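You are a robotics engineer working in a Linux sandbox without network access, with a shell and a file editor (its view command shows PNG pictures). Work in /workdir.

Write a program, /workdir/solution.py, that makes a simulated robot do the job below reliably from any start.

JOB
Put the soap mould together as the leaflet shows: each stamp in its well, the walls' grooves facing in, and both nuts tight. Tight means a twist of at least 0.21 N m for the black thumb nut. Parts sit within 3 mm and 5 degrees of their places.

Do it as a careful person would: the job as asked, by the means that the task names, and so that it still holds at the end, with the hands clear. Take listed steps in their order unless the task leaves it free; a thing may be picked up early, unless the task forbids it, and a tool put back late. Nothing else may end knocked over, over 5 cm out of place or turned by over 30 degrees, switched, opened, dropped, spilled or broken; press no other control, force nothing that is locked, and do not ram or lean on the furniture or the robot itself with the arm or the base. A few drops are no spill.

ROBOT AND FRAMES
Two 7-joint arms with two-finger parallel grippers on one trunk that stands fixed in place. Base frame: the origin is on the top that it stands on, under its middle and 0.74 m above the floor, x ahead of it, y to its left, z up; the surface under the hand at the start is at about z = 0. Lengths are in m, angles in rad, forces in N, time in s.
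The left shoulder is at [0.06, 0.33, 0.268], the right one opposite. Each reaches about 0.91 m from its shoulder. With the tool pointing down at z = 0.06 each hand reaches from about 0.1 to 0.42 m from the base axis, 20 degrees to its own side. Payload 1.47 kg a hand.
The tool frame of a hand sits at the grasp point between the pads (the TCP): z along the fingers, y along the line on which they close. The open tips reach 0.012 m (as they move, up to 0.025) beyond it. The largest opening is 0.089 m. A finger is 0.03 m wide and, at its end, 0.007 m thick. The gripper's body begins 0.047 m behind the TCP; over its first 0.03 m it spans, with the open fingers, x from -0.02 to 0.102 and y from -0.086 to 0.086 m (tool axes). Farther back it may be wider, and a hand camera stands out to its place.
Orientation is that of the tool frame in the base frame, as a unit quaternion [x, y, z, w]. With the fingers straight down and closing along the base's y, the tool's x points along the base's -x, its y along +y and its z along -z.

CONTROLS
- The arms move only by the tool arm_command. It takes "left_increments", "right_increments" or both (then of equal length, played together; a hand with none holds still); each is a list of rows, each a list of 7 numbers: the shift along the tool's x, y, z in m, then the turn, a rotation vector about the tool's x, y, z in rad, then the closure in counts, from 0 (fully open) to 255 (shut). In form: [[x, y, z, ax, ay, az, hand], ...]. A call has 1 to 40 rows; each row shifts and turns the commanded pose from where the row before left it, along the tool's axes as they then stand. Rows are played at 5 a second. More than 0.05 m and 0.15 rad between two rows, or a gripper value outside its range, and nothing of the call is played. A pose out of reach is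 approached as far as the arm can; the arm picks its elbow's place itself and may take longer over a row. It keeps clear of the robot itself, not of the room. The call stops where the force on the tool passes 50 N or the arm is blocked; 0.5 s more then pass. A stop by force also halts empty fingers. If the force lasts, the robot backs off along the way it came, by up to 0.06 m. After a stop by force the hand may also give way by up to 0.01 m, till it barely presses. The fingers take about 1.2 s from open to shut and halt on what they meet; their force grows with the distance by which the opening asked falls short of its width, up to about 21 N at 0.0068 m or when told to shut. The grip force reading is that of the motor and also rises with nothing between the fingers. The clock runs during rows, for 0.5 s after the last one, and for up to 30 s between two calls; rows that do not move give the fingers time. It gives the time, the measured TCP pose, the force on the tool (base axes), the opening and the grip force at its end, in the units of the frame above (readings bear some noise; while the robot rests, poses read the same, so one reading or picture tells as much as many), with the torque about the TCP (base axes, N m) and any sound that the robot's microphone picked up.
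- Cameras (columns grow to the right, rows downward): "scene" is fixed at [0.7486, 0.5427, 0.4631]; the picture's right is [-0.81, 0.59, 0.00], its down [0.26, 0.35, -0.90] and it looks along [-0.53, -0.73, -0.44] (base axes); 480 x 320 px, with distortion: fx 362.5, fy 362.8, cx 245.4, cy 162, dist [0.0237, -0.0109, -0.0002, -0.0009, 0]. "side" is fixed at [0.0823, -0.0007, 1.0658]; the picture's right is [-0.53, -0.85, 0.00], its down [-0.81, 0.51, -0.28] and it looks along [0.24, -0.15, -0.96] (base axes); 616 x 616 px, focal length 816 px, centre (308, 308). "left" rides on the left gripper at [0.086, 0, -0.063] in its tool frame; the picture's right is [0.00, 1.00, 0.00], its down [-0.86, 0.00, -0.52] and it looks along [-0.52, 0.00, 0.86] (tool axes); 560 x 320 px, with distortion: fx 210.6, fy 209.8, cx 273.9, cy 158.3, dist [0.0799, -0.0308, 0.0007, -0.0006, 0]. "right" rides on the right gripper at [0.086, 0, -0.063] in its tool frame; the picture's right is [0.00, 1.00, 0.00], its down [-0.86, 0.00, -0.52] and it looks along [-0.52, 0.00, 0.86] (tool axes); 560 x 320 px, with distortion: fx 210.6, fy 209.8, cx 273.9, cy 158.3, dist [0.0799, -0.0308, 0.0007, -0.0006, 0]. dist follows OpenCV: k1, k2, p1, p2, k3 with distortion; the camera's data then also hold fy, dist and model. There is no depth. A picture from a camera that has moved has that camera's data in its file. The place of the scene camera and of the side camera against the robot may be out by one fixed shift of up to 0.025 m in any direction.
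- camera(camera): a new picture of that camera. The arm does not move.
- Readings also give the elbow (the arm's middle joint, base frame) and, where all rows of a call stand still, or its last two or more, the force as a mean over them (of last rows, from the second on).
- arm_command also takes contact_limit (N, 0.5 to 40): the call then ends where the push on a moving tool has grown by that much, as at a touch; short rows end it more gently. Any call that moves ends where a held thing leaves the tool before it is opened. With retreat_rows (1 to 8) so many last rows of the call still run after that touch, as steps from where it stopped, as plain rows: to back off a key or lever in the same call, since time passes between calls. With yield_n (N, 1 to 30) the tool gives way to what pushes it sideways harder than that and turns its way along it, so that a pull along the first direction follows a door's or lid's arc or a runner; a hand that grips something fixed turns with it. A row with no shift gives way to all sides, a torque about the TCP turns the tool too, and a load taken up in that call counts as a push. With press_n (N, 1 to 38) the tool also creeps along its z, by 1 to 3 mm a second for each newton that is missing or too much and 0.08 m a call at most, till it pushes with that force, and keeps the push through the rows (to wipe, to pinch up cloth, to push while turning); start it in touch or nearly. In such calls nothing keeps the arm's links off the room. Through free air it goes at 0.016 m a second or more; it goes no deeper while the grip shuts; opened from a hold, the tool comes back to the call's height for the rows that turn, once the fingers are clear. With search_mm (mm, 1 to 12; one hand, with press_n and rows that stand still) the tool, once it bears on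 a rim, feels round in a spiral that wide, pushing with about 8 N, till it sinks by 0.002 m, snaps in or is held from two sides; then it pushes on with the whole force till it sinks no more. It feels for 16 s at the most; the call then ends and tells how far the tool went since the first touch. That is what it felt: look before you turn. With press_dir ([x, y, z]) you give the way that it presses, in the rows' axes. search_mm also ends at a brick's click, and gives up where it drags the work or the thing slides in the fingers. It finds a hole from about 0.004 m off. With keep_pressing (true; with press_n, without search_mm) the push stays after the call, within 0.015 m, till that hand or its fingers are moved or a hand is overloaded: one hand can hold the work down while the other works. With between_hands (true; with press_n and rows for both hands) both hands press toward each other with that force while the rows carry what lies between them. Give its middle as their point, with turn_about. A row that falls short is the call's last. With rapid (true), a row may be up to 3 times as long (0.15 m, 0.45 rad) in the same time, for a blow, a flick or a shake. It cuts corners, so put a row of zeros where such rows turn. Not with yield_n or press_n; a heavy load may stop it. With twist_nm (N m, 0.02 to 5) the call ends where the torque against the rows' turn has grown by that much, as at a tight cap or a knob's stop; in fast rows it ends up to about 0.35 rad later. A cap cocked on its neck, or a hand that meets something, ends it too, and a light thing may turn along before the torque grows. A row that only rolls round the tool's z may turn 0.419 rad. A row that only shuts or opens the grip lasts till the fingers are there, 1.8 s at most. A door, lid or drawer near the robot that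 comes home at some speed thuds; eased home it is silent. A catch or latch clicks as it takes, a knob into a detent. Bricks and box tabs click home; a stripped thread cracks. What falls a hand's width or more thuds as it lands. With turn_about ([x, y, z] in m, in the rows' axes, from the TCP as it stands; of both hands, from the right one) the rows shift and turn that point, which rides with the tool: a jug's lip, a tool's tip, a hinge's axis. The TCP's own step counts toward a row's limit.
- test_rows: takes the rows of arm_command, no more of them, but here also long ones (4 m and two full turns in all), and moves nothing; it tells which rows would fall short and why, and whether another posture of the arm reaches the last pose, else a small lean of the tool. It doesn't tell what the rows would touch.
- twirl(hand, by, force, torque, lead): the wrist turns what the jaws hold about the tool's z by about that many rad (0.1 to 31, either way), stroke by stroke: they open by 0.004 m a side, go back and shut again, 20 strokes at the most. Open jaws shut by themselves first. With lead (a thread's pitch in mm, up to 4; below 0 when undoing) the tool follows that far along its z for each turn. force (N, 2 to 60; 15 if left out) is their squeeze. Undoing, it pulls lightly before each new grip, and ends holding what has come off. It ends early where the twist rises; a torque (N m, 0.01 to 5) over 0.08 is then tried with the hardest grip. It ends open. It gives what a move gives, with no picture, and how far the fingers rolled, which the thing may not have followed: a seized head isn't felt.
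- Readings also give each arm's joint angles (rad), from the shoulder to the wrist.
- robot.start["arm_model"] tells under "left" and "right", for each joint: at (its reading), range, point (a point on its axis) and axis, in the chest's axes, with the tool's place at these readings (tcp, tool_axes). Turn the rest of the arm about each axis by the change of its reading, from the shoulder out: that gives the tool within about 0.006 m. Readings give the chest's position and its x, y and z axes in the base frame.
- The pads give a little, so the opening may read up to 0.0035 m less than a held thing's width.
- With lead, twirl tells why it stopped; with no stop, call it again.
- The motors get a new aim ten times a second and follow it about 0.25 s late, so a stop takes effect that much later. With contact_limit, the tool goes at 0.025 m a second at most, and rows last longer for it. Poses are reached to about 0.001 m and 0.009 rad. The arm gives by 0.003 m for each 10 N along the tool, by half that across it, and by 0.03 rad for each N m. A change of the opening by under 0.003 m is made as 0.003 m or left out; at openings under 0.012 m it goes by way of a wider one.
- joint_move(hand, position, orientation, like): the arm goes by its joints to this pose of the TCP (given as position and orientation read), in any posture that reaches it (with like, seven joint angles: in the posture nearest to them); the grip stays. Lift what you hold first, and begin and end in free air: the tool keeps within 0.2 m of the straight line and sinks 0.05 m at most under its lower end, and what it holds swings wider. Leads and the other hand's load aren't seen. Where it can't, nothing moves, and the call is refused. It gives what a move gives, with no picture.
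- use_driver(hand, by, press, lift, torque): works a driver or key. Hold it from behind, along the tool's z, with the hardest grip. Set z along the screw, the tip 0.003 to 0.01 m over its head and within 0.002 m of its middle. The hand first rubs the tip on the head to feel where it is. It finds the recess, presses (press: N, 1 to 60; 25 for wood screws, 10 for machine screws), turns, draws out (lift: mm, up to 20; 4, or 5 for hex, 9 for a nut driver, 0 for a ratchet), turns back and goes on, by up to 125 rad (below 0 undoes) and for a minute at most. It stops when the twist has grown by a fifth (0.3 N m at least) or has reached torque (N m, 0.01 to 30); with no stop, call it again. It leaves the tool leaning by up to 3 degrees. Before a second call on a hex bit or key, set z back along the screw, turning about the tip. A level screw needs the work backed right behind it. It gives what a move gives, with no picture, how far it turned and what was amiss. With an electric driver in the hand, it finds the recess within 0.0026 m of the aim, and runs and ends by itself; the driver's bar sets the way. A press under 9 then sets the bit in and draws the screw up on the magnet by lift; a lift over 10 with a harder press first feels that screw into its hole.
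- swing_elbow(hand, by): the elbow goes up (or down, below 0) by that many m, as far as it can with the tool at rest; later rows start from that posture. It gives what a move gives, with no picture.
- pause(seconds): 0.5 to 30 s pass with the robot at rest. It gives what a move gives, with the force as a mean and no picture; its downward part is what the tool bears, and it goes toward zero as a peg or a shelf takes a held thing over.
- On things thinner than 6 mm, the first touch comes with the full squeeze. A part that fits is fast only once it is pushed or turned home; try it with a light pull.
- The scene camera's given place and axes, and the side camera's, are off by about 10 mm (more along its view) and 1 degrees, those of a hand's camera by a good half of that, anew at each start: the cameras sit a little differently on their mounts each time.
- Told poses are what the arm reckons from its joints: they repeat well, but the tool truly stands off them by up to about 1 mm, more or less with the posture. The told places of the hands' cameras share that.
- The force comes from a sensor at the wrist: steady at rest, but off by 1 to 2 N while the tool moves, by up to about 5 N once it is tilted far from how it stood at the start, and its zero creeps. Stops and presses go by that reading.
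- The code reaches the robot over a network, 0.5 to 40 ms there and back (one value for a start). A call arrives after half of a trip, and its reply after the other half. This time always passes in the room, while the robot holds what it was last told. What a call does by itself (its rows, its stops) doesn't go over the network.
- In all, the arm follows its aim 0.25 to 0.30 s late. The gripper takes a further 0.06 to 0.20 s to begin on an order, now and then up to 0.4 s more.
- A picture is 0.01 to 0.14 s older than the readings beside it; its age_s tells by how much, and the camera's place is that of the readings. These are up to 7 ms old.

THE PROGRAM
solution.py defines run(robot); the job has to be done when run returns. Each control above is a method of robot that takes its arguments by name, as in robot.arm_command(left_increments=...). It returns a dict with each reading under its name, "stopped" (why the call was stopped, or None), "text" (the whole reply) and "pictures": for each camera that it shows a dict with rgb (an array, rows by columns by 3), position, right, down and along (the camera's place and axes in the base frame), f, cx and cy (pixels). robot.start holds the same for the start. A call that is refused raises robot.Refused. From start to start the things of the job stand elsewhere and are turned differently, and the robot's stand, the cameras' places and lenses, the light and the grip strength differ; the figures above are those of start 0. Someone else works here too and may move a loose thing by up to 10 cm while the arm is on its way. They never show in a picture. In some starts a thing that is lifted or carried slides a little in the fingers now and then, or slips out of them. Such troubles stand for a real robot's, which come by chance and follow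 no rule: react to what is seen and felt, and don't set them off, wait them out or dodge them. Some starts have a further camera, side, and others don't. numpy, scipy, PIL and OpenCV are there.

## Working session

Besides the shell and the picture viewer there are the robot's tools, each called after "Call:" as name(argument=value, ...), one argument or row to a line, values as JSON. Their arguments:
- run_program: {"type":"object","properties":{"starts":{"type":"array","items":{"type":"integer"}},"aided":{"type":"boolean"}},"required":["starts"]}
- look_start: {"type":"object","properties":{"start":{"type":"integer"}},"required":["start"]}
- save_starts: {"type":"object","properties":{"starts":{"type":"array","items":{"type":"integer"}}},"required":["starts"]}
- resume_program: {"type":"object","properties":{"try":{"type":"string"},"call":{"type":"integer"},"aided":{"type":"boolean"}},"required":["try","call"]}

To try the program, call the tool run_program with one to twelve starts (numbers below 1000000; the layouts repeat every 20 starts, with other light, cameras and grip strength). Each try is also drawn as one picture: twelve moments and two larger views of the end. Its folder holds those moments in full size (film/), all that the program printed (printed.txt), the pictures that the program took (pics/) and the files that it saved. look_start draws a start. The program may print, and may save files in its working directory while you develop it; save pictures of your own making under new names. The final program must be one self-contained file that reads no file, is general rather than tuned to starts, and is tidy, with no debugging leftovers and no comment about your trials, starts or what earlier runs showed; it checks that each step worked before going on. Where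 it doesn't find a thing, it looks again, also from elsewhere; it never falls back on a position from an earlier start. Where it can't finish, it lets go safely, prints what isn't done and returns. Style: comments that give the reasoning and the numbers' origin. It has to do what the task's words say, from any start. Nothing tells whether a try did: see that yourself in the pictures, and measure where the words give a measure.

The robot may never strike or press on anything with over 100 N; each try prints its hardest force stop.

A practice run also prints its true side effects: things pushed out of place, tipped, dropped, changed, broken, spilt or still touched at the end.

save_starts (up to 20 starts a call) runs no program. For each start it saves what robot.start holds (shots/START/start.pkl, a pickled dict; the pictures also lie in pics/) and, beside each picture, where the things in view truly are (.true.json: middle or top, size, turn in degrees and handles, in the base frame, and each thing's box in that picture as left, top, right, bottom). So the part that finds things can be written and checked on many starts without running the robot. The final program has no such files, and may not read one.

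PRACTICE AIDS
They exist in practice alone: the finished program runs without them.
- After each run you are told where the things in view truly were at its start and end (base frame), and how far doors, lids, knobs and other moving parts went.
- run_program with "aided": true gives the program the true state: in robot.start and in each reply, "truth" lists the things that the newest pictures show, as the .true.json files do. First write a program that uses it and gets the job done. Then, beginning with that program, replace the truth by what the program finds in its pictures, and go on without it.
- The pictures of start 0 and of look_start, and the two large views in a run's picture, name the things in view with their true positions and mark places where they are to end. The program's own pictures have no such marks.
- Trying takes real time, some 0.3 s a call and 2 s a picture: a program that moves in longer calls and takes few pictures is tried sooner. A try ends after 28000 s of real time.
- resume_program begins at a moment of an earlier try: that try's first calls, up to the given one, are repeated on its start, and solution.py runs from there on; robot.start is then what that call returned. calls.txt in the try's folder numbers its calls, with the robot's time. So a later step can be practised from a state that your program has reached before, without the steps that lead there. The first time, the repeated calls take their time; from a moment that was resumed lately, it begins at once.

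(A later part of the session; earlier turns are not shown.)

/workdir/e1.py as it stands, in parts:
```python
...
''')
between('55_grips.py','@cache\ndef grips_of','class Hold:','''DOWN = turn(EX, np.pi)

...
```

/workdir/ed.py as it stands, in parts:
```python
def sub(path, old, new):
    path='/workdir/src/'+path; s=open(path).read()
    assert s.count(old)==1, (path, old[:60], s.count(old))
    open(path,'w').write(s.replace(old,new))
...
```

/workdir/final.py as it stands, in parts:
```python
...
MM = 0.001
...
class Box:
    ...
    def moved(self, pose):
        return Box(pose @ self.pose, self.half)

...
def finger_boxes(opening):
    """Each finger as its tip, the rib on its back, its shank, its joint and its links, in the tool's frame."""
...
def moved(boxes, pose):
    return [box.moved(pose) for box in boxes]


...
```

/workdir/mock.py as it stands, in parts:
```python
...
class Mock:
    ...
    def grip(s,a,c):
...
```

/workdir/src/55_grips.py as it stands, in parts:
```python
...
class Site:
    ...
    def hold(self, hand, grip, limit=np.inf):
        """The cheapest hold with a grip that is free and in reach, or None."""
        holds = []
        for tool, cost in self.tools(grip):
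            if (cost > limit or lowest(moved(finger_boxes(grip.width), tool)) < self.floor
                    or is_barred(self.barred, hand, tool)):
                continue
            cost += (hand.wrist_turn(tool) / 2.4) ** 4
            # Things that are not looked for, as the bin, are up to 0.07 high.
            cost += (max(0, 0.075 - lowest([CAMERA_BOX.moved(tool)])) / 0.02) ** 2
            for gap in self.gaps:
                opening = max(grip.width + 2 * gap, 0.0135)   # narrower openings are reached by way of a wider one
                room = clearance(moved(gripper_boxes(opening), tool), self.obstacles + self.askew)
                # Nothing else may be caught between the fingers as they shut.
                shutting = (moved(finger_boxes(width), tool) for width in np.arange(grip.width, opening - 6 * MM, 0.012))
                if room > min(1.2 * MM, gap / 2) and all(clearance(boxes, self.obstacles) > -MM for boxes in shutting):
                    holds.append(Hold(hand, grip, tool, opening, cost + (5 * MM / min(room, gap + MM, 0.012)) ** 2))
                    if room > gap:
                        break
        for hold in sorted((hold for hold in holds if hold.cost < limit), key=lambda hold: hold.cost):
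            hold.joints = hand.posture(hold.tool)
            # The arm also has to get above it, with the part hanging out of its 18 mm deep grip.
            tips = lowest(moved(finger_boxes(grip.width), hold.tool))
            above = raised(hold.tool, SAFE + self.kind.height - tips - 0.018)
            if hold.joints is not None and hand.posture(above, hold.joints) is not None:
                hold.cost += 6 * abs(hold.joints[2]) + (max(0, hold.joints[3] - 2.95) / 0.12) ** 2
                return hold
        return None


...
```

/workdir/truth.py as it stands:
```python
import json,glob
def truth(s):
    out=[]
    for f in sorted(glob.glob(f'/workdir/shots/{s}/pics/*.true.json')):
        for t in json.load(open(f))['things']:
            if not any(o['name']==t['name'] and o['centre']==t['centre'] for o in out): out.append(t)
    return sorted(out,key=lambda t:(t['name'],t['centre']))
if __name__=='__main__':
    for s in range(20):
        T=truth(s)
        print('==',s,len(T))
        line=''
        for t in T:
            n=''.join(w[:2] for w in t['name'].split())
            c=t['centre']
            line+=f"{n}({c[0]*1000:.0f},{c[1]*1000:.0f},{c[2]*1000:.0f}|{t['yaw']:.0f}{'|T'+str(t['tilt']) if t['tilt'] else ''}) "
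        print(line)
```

```bash
cd /workdir && cat final.py | sed -n 1,640p
```

```text
"""Puts the soap mould together in the leaflet's order.

The hands photograph the table and calibrate their cameras on the mould's base. Parts are found by
fitting the edges of their known shapes to the pictures. Each part is then looked at closely, taken
with a grip that is free both where it lies and where it belongs, felt into its seat, and looked at
again. A step that does not work out raises a Mishap, after which the part is looked for anew.
"""
import itertools
from functools import cache

import cv2
import numpy as np
from scipy import fft
from scipy.spatial.transform import Rotation

MM = 0.001
DEG = np.pi / 180
EX, EY, EZ = np.eye(3)


# --------------------------------------------------------------------------------------
# Poses are 4 x 4 matrices; lengths are in m.
# --------------------------------------------------------------------------------------

def shift(x=0.0, y=0.0, z=0.0):
    pose = np.eye(4)
    pose[:3, 3] = x, y, z
    return pose


def turn(axis, angle=1.0):
    pose = np.eye(4)
    pose[:3, :3] = cv2.Rodrigues(np.asarray(axis, float) * angle)[0]
    return pose


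def step(six):
    """The pose that a shift and a rotation vector describe, as in a row of arm_command."""
    return shift(*six[:3]) @ turn(six[3:6])


def six_of(pose):
    return np.r_[pose[:3, 3], Rotation.from_matrix(pose[:3, :3]).as_rotvec()]


def inv(pose):
    return np.linalg.inv(pose)


def apply(pose, points):
    return np.asarray(points, float) @ pose[:3, :3].T + pose[:3, 3]


def unit(vectors):
    return vectors / np.maximum(np.linalg.norm(vectors, axis=-1, keepdims=True), 1e-12)


def yaw_of(pose):
    return np.arctan2(pose[1, 0], pose[0, 0])


def wrap(angle):
    return (angle + np.pi) % (2 * np.pi) - np.pi


def distance(first, second, lever=0.05):
    """How far two poses are apart, with their turn counted at the end of a lever."""
    return np.linalg.norm(six_of(inv(first) @ second) * np.repeat([1, lever], 3))


def turned_about(pose, point, yaw):
    return shift(*point) @ turn(EZ, yaw) @ shift(*-point) @ pose


def pointing_down(position, yaw):
    """A tool pose with the fingers down and the camera's side (the tool's x) towards yaw."""
    return shift(*position) @ turn(EZ, yaw) @ turn(EX, np.pi)


# --------------------------------------------------------------------------------------
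# Shapes
# --------------------------------------------------------------------------------------

class Box:
    def __init__(self, pose, half):
        self.pose, self.half = pose, np.asarray(half, float)

    @staticmethod
    def between(x, y, z):
        """A box from its ranges in mm."""
        ends = np.array([x, y, z], float) * MM
        return Box(shift(*ends.mean(1)), abs(ends[:, 1] - ends[:, 0]) / 2)

    def moved(self, pose):
        return Box(pose @ self.pose, self.half)

    def grown(self, margin):
        return Box(self.pose, self.half + margin)

    @property
    def top(self):
        return self.pose[2, 3] + abs(self.pose[2, :3]) @ self.half

    def corners(self):
        return apply(self.pose, (np.array(list(np.ndindex(2, 2, 2))) * 2 - 1) * self.half)

    def holds(self, points):
        return (abs(apply(inv(self.pose), points)) < self.half).all(-1)

    def hides(self, points, eye):
        to_box = inv(self.pose)
        start = apply(to_box, points)
        ray = apply(to_box, eye) - start + 1e-9
        first, second = (-self.half - start) / ray, (self.half - start) / ray
        enter, leave = np.minimum(first, second).max(1), np.maximum(first, second).min(1)
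        return (leave > np.maximum(enter, 0)) & (enter < 1)


def clearance(boxes, others):
    """The least gap between two sets of boxes along their separating axes; below 0 they overlap."""
    if not len(boxes) or not len(others):
        return np.inf
    poses, halves = (np.array([getattr(box, name) for box in (*boxes, *others)]) for name in ("pose", "half"))
    first, second = np.indices((len(boxes), len(others))).reshape(2, -1) + [[0], [len(boxes)]]
    apart = poses[second, :3, 3] - poses[first, :3, 3]
    radii = np.linalg.norm(halves, axis=1)
    rough = np.linalg.norm(apart, axis=1) - radii[first] - radii[second]
    near = rough < 0.03
    if not near.any():
        return rough.min()
    first, second, apart = first[near], second[near], apart[near]
    a, b = poses[first, :3, :3].swapaxes(1, 2), poses[second, :3, :3].swapaxes(1, 2)
    axes = unit(np.concatenate([a, b, np.cross(a[:, :, None], b[:, None] + 1e-6).reshape(-1, 9, 3) + 1e-9], 1))
    extent = sum((abs(axes @ own.swapaxes(1, 2)) * halves[index, None]).sum(2)
                 for own, index in ((a, first), (b, second)))
    return (abs(np.einsum("nij,nj->ni", axes, apart)) - extent).max(1).min()


class Shape:
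    """Edges to look for in pictures, and boxes that stand for the solid."""

    def __init__(self, spacing):
        self.spacing, self.rows, self.boxes, self.screens = spacing * MM, np.zeros((0, 13)), [], []

    def add(self, points, tangents, first, second, weight):
        """Edge points (mm) with the normals of the two faces that meet there."""
        columns = np.broadcast_arrays(np.asarray(points) * MM, unit(np.asarray(tangents, float)), first, second)
        self.rows = np.r_[self.rows, np.c_[np.hstack(columns), np.full(len(points), weight)]]

    def line(self, a, b, first=EZ, second=EZ, weight=1.0):
        a, b = np.array(a, float), np.array(b, float)
        count = max(1, int(np.linalg.norm(b - a) * MM / self.spacing))
        self.add(a + (b - a) * ((np.arange(count) + 0.5) / count)[:, None], b - a, first, second, weight)

    def polygon(self, corners, z, weight=1.0):
        for a, b in zip(corners, corners[1:] + corners[:1]):
            self.line([*a, z], [*b, z], weight=weight)

    def rectangle(self, x, y, z, length, width):
        self.polygon([(x + a * length / 2, y + b * width / 2) for a, b in ((-1, -1), (1, -1), (1, 1), (-1, 1))], z)

    def circle(self, centre, radius, face=EZ, outer=False, weight=1.0, arc=(0, 360)):
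        count = int(radius * MM * (arc[1] - arc[0]) * DEG / self.spacing)
        angles = (arc[0] + (arc[1] - arc[0]) * (np.arange(count) + 0.5) / count) * DEG
        out = np.c_[np.cos(angles), np.sin(angles), np.zeros(count)]
        self.add(np.array(centre) + radius * out, np.cross(EZ, out), face, out if outer else face, weight)

    def visible_edges(self, eye):
        points, tangents, first, second, weights = np.split(self.rows, [3, 6, 9, 12], axis=1)
        sight = unit(eye - points)
        keep = np.maximum((sight * first).sum(1), (sight * second).sum(1)) > 0.05
        for box in self.screens:
            keep[keep] = ~box.hides(points[keep] + 1.5 * MM * sight[keep], eye)
        return points[keep], tangents[keep], weights[keep, 0]

    def outline(self, pose):
        """The edges that a pose puts into the x-y plane."""
        points, tangents = apply(pose, self.rows[:, :3]), self.rows[:, 3:6] @ pose[:3, :3].T
        keep = (abs(points[:, 2]) < 0.1 * MM) & (abs(tangents[:, 2]) < 0.1)
        return points[keep], tangents[keep], self.rows[keep, 12]


# All sizes are in mm, measured in close-up pictures. The base's frame lies in the middle of its
# top face, with x along it.
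BASE_TOP, FELT, BIN_TOP = 33 * MM, 8 * MM, 70 * MM
WELL_X, WELL_Y, WELL_DEPTH = 62, 27, 5
POST_TOP, STUD_X, COLLAR_TOP, STUD_TOP = 38, 132, 40.5, 60


def base_shape():
    shape = Shape(3)
    shape.rectangle(0, 0, 0, 296, 152)
    for a in (-1, 1):
        for x in (-WELL_X, 0, WELL_X):
            # A well's rim blurs into the edge of its floor, so it counts for little.
            shape.circle([x, a * WELL_Y, 0], 19, weight=0.3)
        shape.circle([a * STUD_X, 0, COLLAR_TOP], 9, weight=1.5)
        shape.screens += [Box.between([a * 123, a * 141], [-9, 9], [0, COLLAR_TOP - 1]),
                          Box.between([a * 128, a * 136], [-4, 4], [0, STUD_TOP])]
        for b in (-1, 1):
            peg = [(83.1, 44.1), (90.1, 44.1), (90.1, 51.1), (83.1, 51.1)]
            angle = [(90.6, 51.6), (101.6, 51.6), (101.6, 41.2), (105.6, 41.2),
                     (105.6, 66.6), (80.2, 66.6), (80.2, 62.6), (90.6, 62.6)]
            for corners in (peg, angle):
                shape.polygon([(a * x, b * y) for x, y in corners], POST_TOP)
            shape.screens.append(Box.between([a * 79.5, a * 106], [b * 40.5, b * 67], [0, POST_TOP - 0.5]))
    # The slab comes twice: up to the wells' floors, and up to its top.
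    slabs = [Box.between([-148, 148], [-76, 76], [-BASE_TOP / MM, top]) for top in (-WELL_DEPTH, 0)]
    shape.boxes = shape.screens + slabs
    return shape


def leaflet_shape():
    """An A3 sheet with x up its slope, and the stand behind it."""
    shape = Shape(6)
    shape.rectangle(0, 0, 0, 296, 418)
    shape.boxes = [Box.between([-150, 150], [-212, 212], [-150, 0])]
    return shape


def board_shape(length, width, pegs, peg_size, peg_top):
    """The rack or the tray, about the middle of its felt, with the pegs that parts stand between or lie on."""
    shape = Shape(3)
    shape.rectangle(0, 0, 0, length, width)
    shape.boxes = [Box.between([-length / 2 - 4, length / 2 + 4], [-width / 2 - 4, width / 2 + 4], [-FELT / MM, 0])]
    for x, y in pegs:
        shape.rectangle(x, y, peg_top, *peg_size)
        shape.boxes.append(Box(shift(x * MM, y * MM), np.r_[np.divide(peg_size, 2), peg_top] * MM))
    return shape


def bin_shape():
    """The bin of cloths, about the middle of its rim. Their folds pass for stamps and nuts."""
    shape = Shape(3)
    shape.rectangle(0, 0, 0, 198, 138)
    shape.rectangle(0, 0, 0, 190, 130)
    shape.boxes = [Box.between([-101, 101], [-71, 71], [-BIN_TOP / MM, 5])]
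    return shape


BASE, LEAFLET, BIN = base_shape(), leaflet_shape(), bin_shape()
# The rack's pegs come in fours: the x of a slot, half the pegs' spacing across it, and their y.
RACK_ROWS = ((98, 6, 105), (98, 6, 29), (46, 9, 99), (46, 9, 29), (-6, 6, 71), (-58, 9, 67), (-110, 9, 67))
RACK_PEGS = [(x + a * half, b * y) for x, half, y in RACK_ROWS for a in (-1, 1) for b in (-1, 1)]
RACK = board_shape(260, 250, RACK_PEGS, (6, 12), 12)
TRAY = board_shape(290, 180, [(-70, -64), (70, -64)], (10, 40), 8)
LEAFLET_SLOPE = turn(EY, -60 * DEG)


def tip_reach(opening):
    """How far the tips reach beyond the TCP; they swing back as the jaws open (felt on the table)."""
    return np.interp(opening, [0.010, 0.037, 0.054, 0.072, 0.089], [0.025, 0.0242, 0.022, 0.018, 0.012])


@cache
def finger_boxes(opening):
    """Each finger as its tip, the rib on its back, its shank, its joint and its links, in the tool's frame."""
    half, tip = max(opening, 0) / 2 / MM, tip_reach(opening) / MM
    boxes = []
    for side in (-1, 1):
        boxes += [Box.between([-15.5, 15.5], [side * half, side * (half + 7)], [tip - 16, tip]),
                  Box.between([-8, 8], [side * half, side * (half + 14)], [tip - 45, tip - 7.5]),
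                  Box.between([-15.5, 15.5], [side * half, side * (half + 12)], [tip - 45, tip - 16]),
                  Box.between([-15.5, 15.5], [side * half, side * (half + 20)], [tip - 62, tip - 45]),
                  Box.between([-15.5, 15.5], [side * (half + 5), side * (half + 42)], [tip - 85, tip - 58])]
    return boxes


CAMERA_BOX = Box.between([15, 103], [-15, 15], [-80, -47])
BODY_BOXES = [Box.between([-38, 38], [-50, 50], [-150, -60]), Box.between([-45, 45], [-45, 45], [-290, -150])]


def gripper_boxes(opening):
    """The fingers, the camera on its arm, the gripper's body and the wrist, in the tool's frame."""
    return finger_boxes(opening) + [CAMERA_BOX] + BODY_BOXES


def moved(boxes, pose):
    return [box.moved(pose) for box in boxes]


def lowest(boxes):
    return min(2 * box.pose[2, 3] - box.top for box in boxes)


CUT = 2.6       # half the width of a groove or slot


def plate_shape(length, thickness, grooves=(), slots=(), slot_side=1):
    """A wall or divider, 40 high, about its middle. Grooves are on +y; slots reach half way."""
    a, b, shape = length / 2, thickness / 2, Shape(1.5)
    for up in (-1, 1):
        z, face = 20 * up, up * EZ
        through = list(slots) if up == slot_side else []
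        for side in (-1, 1):
            cuts = through + list(grooves if side > 0 else [])
            ends = [-a] + [x + s * CUT for x in cuts for s in (-1, 1)] + [a]
            for begin, end in zip(ends[::2], ends[1::2]):
                shape.line([begin, side * b, z], [end, side * b, z], face, side * EY, 0.4)
            shape.line([side * a, -b, z], [side * a, b, z], face, side * EX, 1.5)
            shape.line([up * a, side * b, -20], [up * a, side * b, 20], up * EX, side * EY, 0.6)
            for x in grooves:
                shape.line([x + side * CUT, b - 4, z], [x + side * CUT, b, z], face, face, 1.5)
            for x in through:
                shape.line([x + side * CUT, -b, z], [x + side * CUT, b, z], face, face, 1.5)
            for x in slots:
                shape.line([x + up * CUT, side * b, 0], [x + up * CUT, side * b, 20 * slot_side],
                           side * EY, side * EY, 0.6)
        for x in grooves:
            shape.line([x - CUT, b - 4, z], [x + CUT, b - 4, z], face, face)
            shape.line([x + up * CUT, b, -20], [x + up * CUT, b, 20], EY, EY, 0.6)
    shape.boxes = [Box.between([-a, a], [-b, b], [-20, 20])]
    return shape


def disc_shape(radius, low, high):
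    shape = Shape(1.5)
    shape.circle([0, 0, low], radius, -EZ, outer=True)
    shape.circle([0, 0, high], radius, EZ, outer=True)
    # Three boxes turned against each other stand for the round.
    box = Box.between([-0.93 * radius, 0.93 * radius], [-radius / 2, radius / 2], [low, high])
    shape.boxes = [box.moved(turn(EZ, angle * DEG)) for angle in (0, 60, 120)]
    return shape


HUB_RADIUS, HUB_HEIGHT = 9, 5


def nut_shape():
    """A fluted wheel with a hub under it. In the hand's shadow, the hole is all that stands out."""
    shape = disc_shape(14.5, HUB_HEIGHT - 8.5, 8.5)
    shape.screens = [box.grown(-MM) for box in shape.boxes]
    shape.circle([0, 0, -8.5], HUB_RADIUS, -EZ, outer=True)
    for up in (-1, 1):
        shape.circle([0, 0, up * 8.5], 3.8, up * EZ, weight=2.5)
    shape.boxes.append(Box.between([-8, 8], [-8, 8], [-8.5, 0]))
    return shape


def bar_shape():
    shape = Shape(2)
    for up in (-1, 1):
        for side in (-1, 1):
            shape.line([-121, side * 7, 6 * up], [121, side * 7, 6 * up], up * EZ, side * EY, 0.5)
            shape.circle([side * STUD_X, 0, 6 * up], 13, up * EZ, outer=True,
                         arc=(-145, 145) if side > 0 else (35, 325))
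            shape.circle([side * STUD_X, 0, 6 * up], 4.6, up * EZ, weight=1.5)
    shape.boxes = [Box.between([-121, 121], [-7, 7], [-6, 6]),
                   Box.between([-145, -119], [-12, 12], [-6, 6]), Box.between([119, 145], [-12, 12], [-6, 6])]
    return shape


class Kind:
    """A sort of part, with its frame in its middle.

    'colour' has the ranges of hue (degrees), saturation (%) and value that it shows in light and
< truncated lines 357-366 >
... = [np.eye(4)] + ([] if twin is None else [turn(twin, np.pi)])
        self.alike = [np.eye(4)] + [turn(axis, np.pi) for axis in same]
        if self.round:
            self.alike = [turn(EZ, yaw * DEG) for yaw in range(0, 360, 15)]
        # Points just inside the solid, where its colour is to be seen.
        t = np.linspace(-1, 1, 12, endpoint=False)
        x, y = (0.3 * np.cos(np.pi * t), 0.3 * np.sin(np.pi * t)) if self.round else (0.4 * t, 0 * t)
        self.core = np.array([(a * self.length, b * self.width, side * (self.height / 2 - 1.5 * MM))
                              for a, b in zip(x, y) for side in (-1, 1)])

    def coloured(self, rgb):
        hue, saturation, value = np.moveaxis(cv2.cvtColor(np.float32(rgb), cv2.COLOR_RGB2HSV), -1, 0)
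        # In the dark, grain and a colour cast make anything look saturated, so there it counts for less.
        saturation = 100 * saturation * value / (value + 30)
        low, high = self.colour.T
        return (((hue - low[0]) % 360 <= high[0] - low[0]) & (low[1] <= saturation)
                & (saturation <= high[1]) & (low[2] <= value) & (value <= high[2]))

    def below_middle(self, pose):
        """How far the part reaches under its middle."""
        return -(self.shape.rows[:, :3] @ pose[2, :3]).min()


def stamp_kind(name, colour, x):
    seats = [(x, side * WELL_Y, 14.5 / 2 - WELL_DEPTH, 0) for side in (-1, 1)]
    return Kind(name + " stamp", (36, 36, 14.5), disc_shape(17.75, -7.25, 7.25), colour, seats, WELL_DEPTH)


# The leaflet has the lavender stamps on the left, the pine in the middle and the honey on the right.
STAMPS = [stamp_kind("lavender", [(245, 345), (13, 50), (30, 255)], -WELL_X),
          stamp_kind("pine", [(70, 160), (19, 55), (20, 190)], 0),
          stamp_kind("honey", [(31, 58), (45, 100), (55, 255)], WELL_X)]
WOOD = [(18, 50), (14, 58), (40, 255)]
LONG_WALL = Kind("long wall", (180, 10, 40), plate_shape(180, 10, grooves=(-31, 31)), WOOD,
                 [(0, -57, 20, 0), (0, 57, 20, 180)], POST_TOP, same=[EY], twin=EZ)
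SHORT_WALL = Kind("short wall", (102, 10, 40), plate_shape(102, 10, grooves=(0,)), WOOD,
                  [(96, 0, 20, 90), (-96, 0, 20, -90)], POST_TOP, same=[EY], twin=EZ)
LONG_DIVIDER = Kind("long divider", (189, 4, 40), plate_shape(189, 4, slots=(-31, 31)), [(0, 360), (0, 36), (75, 255)],
                    [(0, 0, 20, 0)], 40, same=[EZ], twin=EX)
CROSS_DIVIDER = Kind("cross divider", (111, 4, 40), plate_shape(111, 4, slots=(0,), slot_side=-1),
                     [(195, 235), (11, 60), (40, 255)], [(31, 0, 20, 90), (-31, 0, 20, 90)], 40, same=[EZ], twin=EX)
BAR = Kind("clamp bar", (290, 14, 12), bar_shape(), [(-15, 11), (24, 100), (50, 255)],
           [(0, 0, 46, 0)], STUD_TOP - 40, same=[EX, EY, EZ])
NUT = Kind("thumb nut", (30, 30, 17), nut_shape(), [(0, 360), (0, 30), (0, 130)],
           [(side * STUD_X, 0, 52 + 17 / 2, 0) for side in (-1, 1)], STUD_TOP - 52, twin=EX)
KINDS = STAMPS + [LONG_WALL, SHORT_WALL, LONG_DIVIDER, CROSS_DIVIDER, BAR, NUT]     # in the leaflet's order

# --------------------------------------------------------------------------------------
# Pictures and edge fits
# --------------------------------------------------------------------------------------

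class View:
    """A picture of a hand camera. Its pose follows that hand's calibration."""

    def __init__(self, picture, hand):
        self.hand, self.opening = hand, hand.opening
        axes = np.array([picture["right"], picture["down"], picture["along"]], float).T
        # The place comes from the tool's reading, since moves are reckoned in that; the picture's
        # axes have more digits than the tool's quaternion.
        self.tool = shift(*hand.pose[:3, 3])
        self.tool[:3, :3] = Rotation.from_matrix(axes @ CAMERA_IN_TOOL[:3, :3].T).as_matrix()
        self.told = self.tool @ CAMERA_IN_TOOL
        self.focal = np.float32([picture["f"], picture.get("fy", picture["f"])])
        self.centre = np.float32([picture["cx"], picture["cy"]])
        self.dist = np.float32(picture.get("dist", np.zeros(5)))
        self.rgb = cv2.GaussianBlur(np.asarray(picture["rgb"], np.float32), (0, 0), 0.6)
        self.mask_fingers()

    @property
    def pose(self):
        return self.told @ self.hand.mount

    def pixels(self, local):
        """Pixels of points given in the camera's frame."""
        depth = np.maximum(local[..., 2], 1e-3)
        x, y = local[..., 0] / depth, local[..., 1] / depth
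        k1, k2, p1, p2, k3 = self.dist
        r2 = np.minimum(x * x + y * y, 2.6)     # past the corners the polynomial folds back
        gain = 1 + r2 * (k1 + r2 * (k2 + r2 * k3))
        bent = [x * gain + 2 * p1 * x * y + p2 * (r2 + 2 * x * x),
                y * gain + p1 * (r2 + 2 * y * y) + 2 * p2 * x * y]
        return np.stack(bent, -1) * self.focal + self.centre

    def project(self, points):
        return self.pixels(apply(inv(self.pose), points))

    def shows(self, pixels, border=3):
        """Which pixels lie in the picture and beside the fingers."""
        inner = np.clip(pixels, border, np.array(self.rgb.shape[1::-1]) - 1 - border)
        columns, rows = np.moveaxis(np.int32(inner.round()), -1, 0)
        return (inner == pixels).all(-1) & (self.fingers[rows, columns] == 0)

    def sample(self, pixels):
        pixels = pixels.astype(np.float32)
        return cv2.remap(self.rgb, pixels[..., 0], pixels[..., 1], cv2.INTER_LINEAR, borderMode=cv2.BORDER_REPLICATE)

    def mask_fingers(self):
        self.fingers = np.zeros(self.rgb.shape[:2], np.uint8)
        to_camera = inv(CAMERA_IN_TOOL @ self.hand.mount)
        for box in finger_boxes(self.opening):
            corners = self.pixels(apply(to_camera, box.grown(0.7 * MM).corners()))
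            cv2.fillConvexPoly(self.fingers, cv2.convexHull(np.int32(corners.round())), 1)

    def from_above(self, grid):
        """The picture as it falls on a grid of points, and where it shows them."""
        to_camera = np.float32(inv(self.pose))
        local = grid @ to_camera[:3, :3].T + to_camera[:3, 3]
        pixels = self.pixels(local)
        return self.sample(pixels), self.shows(pixels) & (local[..., 2] > 0.02)

    def edge_offsets(self, pixels, normals, reach):
        """For each pixel, how far along its normal the best edge lies, and how strong that is."""
        steps = np.arange(-reach - 1.0, reach + 1.01, 0.5)
        line = pixels[:, None] + steps[:, None] * normals[:, None]
        along = normals[:, None, ::-1] * [1, -1]
        profile = sum(self.sample(line + k * along) for k in (-1, 0, 1)) / 3
        slope = np.linalg.norm(profile[:, 2:] - profile[:, :-2], axis=2)
        before, here, after = slope[:, :-2], slope[:, 1:-1], slope[:, 2:]
        steps = steps[2:-2]
        nearness = np.exp(-(steps / reach) ** 2)
        merit = np.sqrt(here) * nearness * ((here >= before) & (here > after))
        best = np.arange(len(pixels)), merit.argmax(1)
        curve = np.minimum(before[best] - 2 * here[best] + after[best], -1e-6)
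        offsets = steps[best[1]] + np.clip(0.25 * (before[best] - after[best]) / curve, -0.25, 0.25)
        # Grain and contrast both grow with the root of the brightness, so shade does not matter.
        strength = here[best] / np.sqrt(profile.mean((1, 2)) + 10) * (merit[best] > 0)
        return offsets, strength


class Fit:
    """A pose found in pictures: 'support' is the share of the expected edges that are there."""

    def __init__(self, pose, support, count):
        self.pose, self.support, self.count = pose, support, count


def edge_terms(view, shape, pose, reach, others=()):
    """Compares a shape's visible edges with a picture.

    Gives the edge points, their offsets in pixels, their weights, the edges' strengths, and how
    the offsets change as the points shift in the shape's frame.
    """
    to_camera = inv(view.pose) @ pose
    eye = inv(to_camera)[:3, 3]
    points, tangents, weights = shape.visible_edges(eye)
    local = apply(to_camera, points)
    pixels = view.pixels(local)
    keep = view.shows(pixels, reach + 2) & (local[:, 2] > 0.02)
    for box in others:
        keep[keep] = ~box.hides(apply(pose, points[keep]), view.pose[:3, 3])
    points, tangents, weights, local, pixels = (a[keep] for a in (points, tangents, weights, local, pixels))
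    if not len(points):
        return points, weights, weights, weights, points
    rates = np.stack([view.pixels(local + 1e-5 * to_camera[:3, k]) - pixels for k in range(3)], -1) / 1e-5
    running = np.einsum("nij,nj->ni", rates, tangents)
    normals = unit(running)[:, ::-1] * [1, -1]
    offsets, strength = view.edge_offsets(pixels, normals, reach)
    # Points that crowd into one pixel tell no more than one would.
    weights = weights * np.minimum(1, np.linalg.norm(running, axis=1) * shape.spacing / 2)
    return points, offsets, weights, strength, np.einsum("ni,nij->nj", normals, rates)


def fit(views, shape, start, spread, reaches=(5, 3.5, 2.5, 2, 1.5), others=(), mount_of=None, motions=()):
    """Draws a shape onto its edges in the views, by Gauss-Newton steps with a shrinking search.

    'spread' tells how far the pose may be from 'start' along and about the shape's axes, and
    'motions' are steps that it may have made besides. With 'mount_of', that hand's camera mount
    is fitted as well.
    """
    mount_spread = [8 * MM] * 3 + [1 * DEG] * 3     # "a good half" of 10 mm and 1 degree
    variance = np.diag(np.r_[spread, mount_spread] ** 2)
    variance[:6, :6] += sum(np.outer(motion, motion) for motion in motions)
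    stiffness = np.linalg.inv(variance)
    pose, support, count = start, 0.0, 0.0
    for reach in reaches if views else ():
        rates, offsets, weights, strengths = [], [], [], []
        for view in views:
            points, offset, weight, strength, rate = edge_terms(view, shape, pose, reach, others)
            to_camera = inv(view.pose) @ pose
            seen_rate = rate @ to_camera[:3, :3].T * (view.hand is mount_of)
            rates.append(np.c_[rate, np.cross(points, rate),
                               -seen_rate, -np.cross(apply(to_camera, points), seen_rate)])
            offsets.append(offset), weights.append(weight), strengths.append(strength)
        rates, offsets, weights, strengths = map(np.concatenate, (rates, offsets, weights, strengths))
        count = weights.sum()
        if count < 5:
            return Fit(start, 0.0, count)
        trust = strengths ** 2 / (strengths ** 2 + 0.4 ** 2)
        away = np.r_[six_of(inv(start) @ pose), six_of(mount_of.mount) if mount_of else np.zeros(6)]
        change = np.zeros(12)
        for _ in range(6):
            left = offsets - rates @ change
            weight = weights * trust / (1 + (left / (0.3 * reach)) ** 2)
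            change = np.linalg.solve((rates.T * weight) @ rates + stiffness,
                                     (rates.T * weight) @ offsets - stiffness @ away)
        pose = pose @ step(change[:6])
        if mount_of:
            mount_of.mount = mount_of.mount @ step(change[6:])
        support = (weights * trust * np.exp(-(left / 0.9) ** 2)).sum() / count
    return Fit(pose, support, count)


def edge_field(image, faint):
    """Edge directions as doubled angles, so that clutter and edges off the plane cancel in a mean.
    An edge with the slope 'faint' counts half."""
    image = np.sqrt(image + 10)
    gx, gy = cv2.Sobel(image, -1, 0, 1) / 8, cv2.Sobel(image, -1, 1, 0) / 8
    xx, yy, xy = (np.einsum("ijk,ijk->ij", a, b) for a, b in ((gx, gx), (gy, gy), (gx, gy)))
    return (xx - yy + 2j * xy) / (xx + yy + faint ** 2)


class Plan:
    """Several views laid over the x-y plane of a frame, as a map with x down its rows."""

    def __init__(self, views, frame, area, pitch, faint=0.2):
        self.views, self.frame, self.pitch = views, frame @ shift(*np.min(area, 1)), pitch
        self.steps = [np.arange(0, high - low, pitch) for low, high in area]
        self.edges = self.mean(lambda image: edge_field(image, faint))

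    @property
    def grid(self):
        x, y = np.meshgrid(*self.steps, indexing="ij")
        return np.float32(apply(self.frame, np.stack([x, y, 0 * x], -1)))

    def cells(self, points):
        return np.int32(np.round(apply(inv(self.frame), points)[:, :2] / self.pitch))

    def mean(self, measure):
        """The mean of a measure over the views that show a place; what only one shows counts for less."""
        grid, total, self.count = self.grid, 0, np.float32(0)
        for view in self.views:
            image, seen = view.from_above(grid)
            total, self.count = total + measure(image) * seen, self.count + seen
        return total / (self.count + np.float32(0.3))

    def match(self, outline, yaws):
        """For each place, how well the outline (points, tangents, weights) fits, and at which yaw."""
        points, tangents, weights = outline
        margin = int(np.hypot(*points[:, :2].T).max() / self.pitch) + 2
        size = [fft.next_fast_len(count + margin) for count in self.edges.shape]
        spectrum = fft.fft2(np.complex64(self.edges), size)
        best, best_yaw = np.full(self.edges.shape, -1.0), np.zeros(self.edges.shape)
        for yaw in yaws:
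            cells = np.int32(np.round(apply(turn(EZ, yaw), points)[:, :2] / self.pitch))
            template = np.zeros(size, np.complex64)
            np.add.at(template, tuple(cells.T), -weights * np.exp(2j * (np.arctan2(*tangents.T[1::-1]) + yaw)))
            score = fft.ifft2(spectrum * fft.fft2(template).conj()).real[:best.shape[0], :best.shape[1]]
            score = score / weights[weights > 0].sum()
            best_yaw[score > best] = yaw
            best = np.maximum(best, score)
        return best, best_yaw

    def peaks(self, score, yaws, least, most, apart=8 * MM):
        """The scores and poses of the best places."""
        size = 2 * int(apart / self.pitch) + 1
        cells = np.argwhere((score >= cv2.dilate(score, np.ones((size, size), np.uint8))) & (score > least))
        return [(score[tuple(cell)], self.frame @ shift(*cell * self.pitch) @ turn(EZ, yaws[tuple(cell)]))
                for cell in cells[np.argsort(-score[tuple(cells.T)])][:most]]


# --------------------------------------------------------------------------------------
# Finding things
# --------------------------------------------------------------------------------------

TABLE = np.array([[0.05, 0.62], [-0.72, 0.66]])     # the ranges of x and y that the hands reach
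SURE, PLAUSIBLE, DOUBTFUL = 0.6, 0.45, 0.3      # for the share of a thing's edges that are seen
PLAIN = 0.016                           # a motif's lines are over 3 % darker even if blurred, grain about 1 %
LEVEL = [8 * MM, 8 * MM, 0.3 * MM, 0.1 * DEG, 0.1 * DEG, 3 * DEG]   # spread of what stands on the table


def levelled(pose, height):
    return shift(*pose[:2, 3], height) @ turn(EZ, yaw_of(pose))


def squared(pose):
```

```bash
cd /workdir && cat mock.py
```

```text
# Kinematic mock of the robot with perfect vision: exercises the planner and the job's logic.
import main, pickle, sys, time
from main import *
from truth import truth
import dev
np.set_printoptions(suppress=True,precision=2,linewidth=170)
class Body:
    def __init__(s,kind,pose): s.kind,s.pose,s.held,s.seat=kind,pose,{},None
def layout(n):
    T=truth(n); b=[t for t in T if 'base' in t['name']][0]
    B=shift(*b['centre'][:2],BASE_TOP)@turn(EZ,b['yaw']*DEG); B=B@turn(EZ,np.pi*(B[1,0]>0))
    ld=[t for t in T if 'long div' in t['name']][0]['centre']
    L=shift((0.51 if ld[0]>0.31 else 0.46)+0.074,round((ld[1]-0.3)/0.05)*0.05-0.005,0.134)@LEAFLET_SLOPE
    out=[]
    for t in T:
        k=NUT if 'nut' in t['name'] else next((k for k in KINDS if k.name==t['name']),None)
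        if k:
            p=shift(*t['centre'])@turn(EZ,t['yaw']*DEG)
            if t['tilt']:
                if k.round: p=shift(*t['centre'])@turn(EZ,np.pi/2*(t['centre'][0]>0.49))@turn(EX,t['tilt']*DEG*(-1 if k is NUT else 1))
                else: p=p@turn(EX if t['tilt']>10 else EY,t['tilt']*DEG)
            elif k.round: p=shift(*t['centre'])
            out.append(Body(k,p))
    if sum(b.kind is NUT for b in out)<2:
        nut=[b for b in out if b.kind is NUT][0]; boxes=[x for b in out for x in moved(b.kind.shape.boxes,b.pose)]+moved(BASE.boxes,B)
        for a in range(0,360,30):
            p=shift(*nut.pose[:2,3]+0.06*np.array([np.cos(a*DEG),np.sin(a*DEG)]),0.0085)
            if clearance(moved(NUT.shape.boxes,p),boxes)>0.015: break
        out.append(Body(NUT,p))
    return B,L,out
class Mock:
    class Refused(Exception): pass
    def __init__(s,n):
        s.start=pickle.load(open(f'/workdir/shots/{n}/start.pkl','rb')); s.B,s.L,s.bodies=layout(n); s.H={}
        x,y=s.L[0,3]-0.584,s.L[1,3]+0.105; s.fix={RACK:shift(0.34+x,0.195+y,FELT),TRAY:shift(0.35+x,-0.382+y,FELT),BIN:shift(0.31+x,0.42+y,BIN_TOP)}
        for name in ('left','right'):
            a=Arm(s.start,name); a.pose=shift(*s.start[name+'_position']); a.pose[:3,:3]=Rotation.from_quat(s.start[name+'_orientation']).as_matrix()
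            a.q=np.array(s.start[name+'_joint angles']); a.open=0.0889; s.H[name]=a; a.name=name
        s.hook=None; s.notes=[]
    def reply(s,stopped=None,**kw):
        r=dict(stopped=stopped,text=str(stopped),t=0,pictures={},**kw)
        for n,a in s.H.items():
            r.update({n+'_position':a.pose[:3,3].tolist(),n+'_orientation':Rotation.from_matrix(a.pose[:3,:3]).as_quat().tolist(),n+'_joint angles':a.q.tolist(),n+'_opening':a.open,n+'_ft_force':[0,0,0],n+'_wrist_torque':[0,0,0]})
        return r
    def put(s,a,pose):
        a.pose=pose
        for b in s.bodies:
            if a.name in b.held: b.pose=pose@b.held[a.name]
    def floor(s,b):
        loc=inv(s.B)@b.pose
        for seat in b.kind.seats:
            if np.linalg.norm((loc-seat)[:2,3])<0.003 and abs(loc[2,2])>0.99: return BASE_TOP+seat[2,3]+NUT.entry*(b.kind is NUT and not b.seat)
        felt=any((abs((inv(s.fix[f])@b.pose)[:2,3])<f.boxes[0].half[:2]).all() for f in (RACK,TRAY))
        return b.kind.below_middle(b.pose)+(BASE_TOP if (abs(loc[:2,3])<[.148,.076]).all() else FELT*felt)
    def grip(s,a,c):
        w=np.interp(-c,-np.array(COUNTS),OPENINGS) if False else np.interp(c,COUNTS[::-1],OPENINGS[::-1])
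        for b in s.bodies:
            if a.name in b.held:
                if w>a.open+1e-3:
                    del b.held[a.name]
                    if not b.held: s.settle(b)
                else: return
        if c==255 and a.open>0:
            for b in s.bodies:
                tip=apply(a.pose,[0,0,0.018]); 
                if clearance([Box(shift(*tip),[0.005]*3)],moved(b.kind.shape.boxes,b.pose))<0:
                    y=abs((inv(b.pose)@a.pose)[:3,1]); a.open=b.kind.width if b.kind.round and y[2]<0.7 else b.kind.size[y.argmax()]
                    if b.kind is NUT and y[2]<0.7 and apply(inv(b.pose)@a.pose,[0,0,0.0247])[2]<-0.0035 and (inv(b.pose)@a.pose)[2,2]>0.9: a.open=0.018
                    b.held[a.name]=inv(a.pose)@b.pose; return
        a.open=w
    def settle(s,b):
        if b.kind.round and abs(b.pose[2,2])>0.55: b.pose=shift(*b.pose[:3,3])@turn(EX,np.pi*(b.pose[2,2]<0))
        b.pose=shift(z=s.floor(b)-b.pose[2,3])@b.pose
    def arm_command(s,contact_limit=None,**kw):
        (key,rows),=kw.items(); a=s.H[key.split('_')[0]]
        assert 1<=len(rows)<=40
        for r in rows:
            if np.linalg.norm(r[:3])>0.05 or np.linalg.norm(r[3:6])>0.15: raise AssertionError('row too long')
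            new=a.pose@step(r[:6])
            for b in s.bodies:
                if a.name in b.held and contact_limit and new[2,3]<a.pose[2,3]-1e-5 and (new@b.held[a.name])[2,3]<s.floor(b)-1e-4:
                    return s.reply("touch; row's line")
            s.put(a,new); s.grip(a,r[6])
            q=a.solve(a.pose,a.q)
            if q is not None: a.q=q
            s.collide(a)
            if s.hook and s.hook(s,a): return s.reply('the held thing left the tool')
        return s.reply()
    def collide(s,a):
        mine=moved(gripper_boxes(a.open),a.pose)
        for b in s.bodies:
            if not b.held and np.linalg.norm((b.pose-a.pose)[:3,3])<0.3 and clearance(mine,moved(b.kind.shape.boxes,b.pose))<-0.002: s.note(f'{a.name} hits {b.kind.name}')
        for o in s.H.values():
            if o is not a and clearance(mine,moved(gripper_boxes(o.open),o.pose))<0: s.note('hands collide')
    def note(s,t):
        if t not in s.notes: s.notes.append(t); dev.dev('NOTE',t)
    def test_rows(s,**kw): return {'text':'every row is in reach'}
    def joint_move(s,hand,position,orientation,like):
        a=s.H[hand]; p=shift(*position); p[:3,:3]=Rotation.from_quat(orientation).as_matrix(); s.put(a,p); a.q=np.array(like); s.collide(a); return s.reply()
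    def twirl(s,hand,by,**kw):
        a=s.H[hand]; st=None
        for b in s.bodies:
            if b.kind is NUT and np.linalg.norm((b.pose-a.pose)[:3,3])<0.03:
                low=BASE_TOP+NUT.seats[0][2,3]; b.seat=True; b.pose=shift(z=-by*1.25e-3/2/np.pi)@b.pose
                if b.pose[2,3]<low: st='the twist at the wrist rose to the torque asked for'
        return s.reply(st,**{'fingers rolled':by})
    def camera(s,camera):
        c=s.H[camera].pose@CAMERA_IN_TOOL
        return {'pictures':{camera:dict(rgb=np.full((320,560,3),100,np.uint8),right=c[:3,0],down=c[:3,1],along=c[:3,2],f=210,cx=280,cy=160)}}
def patch(M):
    def fit(views,shape,start,spread,reaches=(5,),others=(),mount_of=None,motions=()):
        if not views: return Fit(start,0,0)
        if shape is BASE: cands=[M.B,M.B@turn(EZ,np.pi)]
        else: cands=[b.pose@al for b in M.bodies if b.kind.shape is shape for al in b.kind.alike if np.linalg.norm((b.pose-start)[:3,3])<0.02 ]
        best=min(cands,key=lambda p:distance(p,start),default=None)
        if best is not None and any(k.round and k.shape is shape for k in KINDS):
            if shape is NUT.shape and best[:3,2]@start[:3,2]<0: return Fit(start,0.3,60)
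            n=best[:3,2]*np.sign(best[:3,2]@start[:3,2]); p=start.copy(); p[:3,3]=best[:3,3]
            p[:3,:3]=Rotation.align_vectors([n],[start[:3,2]])[0].as_matrix()@start[:3,:3]; best=p
        if best is None or distance(best,start)>0.012: return Fit(start,0.1,60)
        return Fit(best,0.8,60)
    main.find_fixture=lambda views,shape,h: moved(shape.boxes,M.fix[shape]); main.relief=lambda views,t: 0.05*(min(M.bodies,key=lambda b:np.linalg.norm(b.pose[:3,3]-t.place)).pose[2,2]>-0.5)
    main.fit=fit; main.colour_share=lambda views,kind,pose,others=(): float(any(b.kind is kind and np.linalg.norm((b.pose-pose)[:3,3])<0.01 for b in M.bodies))
    main.find_base=lambda views,others=(): Fit(M.B,0.8,200); main.calibrate=lambda h,v,b: Fit(M.B,0.8,200); main.find_leaflet=lambda v: M.L
    def find(self,kind,count,others):
        a=np.ravel(self.area)
        return [Thing(kind,b.pose.copy(),0.8) for b in M.bodies if b.kind is kind and not b.held and a[0]<b.pose[0,3]<a[1] and a[2]<b.pose[1,3]<a[3]
                and clearance(moved(kind.shape.boxes,b.pose),others)>-0.003][:count]
    Search.find=find
def play(n,prepare=None,verbose=False):
    M=Mock(n); patch(M)
    if prepare: prepare(M)
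    lines=[]
    def log(*a):
        l=' '.join(dev.fmt(x) for x in a)
        if verbose or l.split()[0] in ('MISHAP','spare','handover','NOTE','no'): print('  ',r.n,l[:230])
    main.dev=dev.dev=log; r=dev.Recorder(M,write=False); t=time.time(); main.run(r)
    bad=[b.kind.name for b in M.bodies if min(np.linalg.norm((M.B@q-b.pose)[:3,3]) for q in b.kind.seats)>0.003 or b.kind.round and b.pose[2,2]<0]
    print(n,'calls',r.n,'bad',bad,round(time.time()-t),'s',flush=True)
if __name__=='__main__':
    for n in sys.argv[1:]: play(int(n))
```

```bash
cd /workdir && python - <<'E'
from ed import *
sub('55_grips.py',"""                shutting = (moved(finger_boxes(width), tool) for width in np.arange(grip.width, opening - 6 * MM, 0.012))
""","""                widths = np.arange(grip.width, opening - 6 * MM, 0.012)
                shutting = (moved(finger_boxes(width), tool) for width in widths)
""")
E
sh build.sh; export OMP_NUM_THREADS=1 OPENBLAS_NUM_THREADS=1; nproc; awk 'length>120' final.py; (for g in "0 1 2 3 4" "5 6 7 8 9" "10 11 12 13 14" "15 16 17 18 19"; do timeout 550 python mock.py $g > "/tmp/mock_${g%% *}.txt" 2>&1 & done; wait); cat /tmp/mock_*.txt
```

```text
1
The mould is together and both nuts are tight.
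0 calls 781 bad [] 45 s
The mould is together and both nuts are tight.
1 calls 777 bad [] 46 s
The mould is together and both nuts are tight.
2 calls 777 bad [] 35 s
The mould is together and both nuts are tight.
3 calls 781 bad [] 54 s
The mould is together and both nuts are tight.
4 calls 777 bad [] 27 s
The mould is together and both nuts are tight.
10 calls 779 bad [] 58 s
The mould is together and both nuts are tight.
11 calls 780 bad [] 53 s
The mould is together and both nuts are tight.
12 calls 780 bad [] 47 s
The mould is together and both nuts are tight.
13 calls 776 bad [] 25 s
The mould is together and both nuts are tight.
14 calls 781 bad [] 31 s
The mould is together and both nuts are tight.
15 calls 777 bad [] 40 s
   415 handover short wall left <41.0 21.8 -0.0|r90.0 p-0.0 y0.0> <-14.0 -0.0 27.0|r180.0 p-0.0 y180.0> <360.0 0.0 230.0|r45.0 p-0.0 y0.0>
The mould is together and both nuts are tight.
16 calls 793 bad [] 53 s
The mould is together and both nuts are tight.
17 calls 777 bad [] 34 s
The mould is together and both nuts are tight.
18 calls 780 bad [] 50 s
The mould is together and both nuts are tight.
19 calls 776 bad [] 27 s
The mould is together and both nuts are tight.
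5 calls 778 bad [] 36 s
The mould is together and both nuts are tight.
6 calls 776 bad [] 29 s
   378 handover short wall right <41.0 20.0 -0.0|r-90.0 p0.0 y-180.0> <-14.0 0.0 -27.0|r-0.0 p0.0 y180.0> <360.0 0.0 230.0|r135.0 p-0.0 y0.0>
   608 spare thumb nut False <18.5 0.0 6.8|r180.0 p70.0 y-0.0> <255.0 -257.2 33.5|r-180.0 p-20.0 y-90.0> 0.0420 <358.3 -375.0 38.6|r180.0 p25.0 y-0.0>
The mould is together and both nuts are tight.
7 calls 815 bad [] 31 s
The mould is together and both nuts are tight.
8 calls 778 bad [] 40 s
   157 spare pine stamp False <-14.0 0.0 22.2|r180.0 p-50.0 y0.0> <191.0 -232.0 37.6|r180.0 p-31.0 y-90.0> 0.0540 <204.0 49.7 48.1|r180.0 p-25.0 y90.0>
The mould is together and both nuts are tight.
9 calls 810 bad [] 48 s
```

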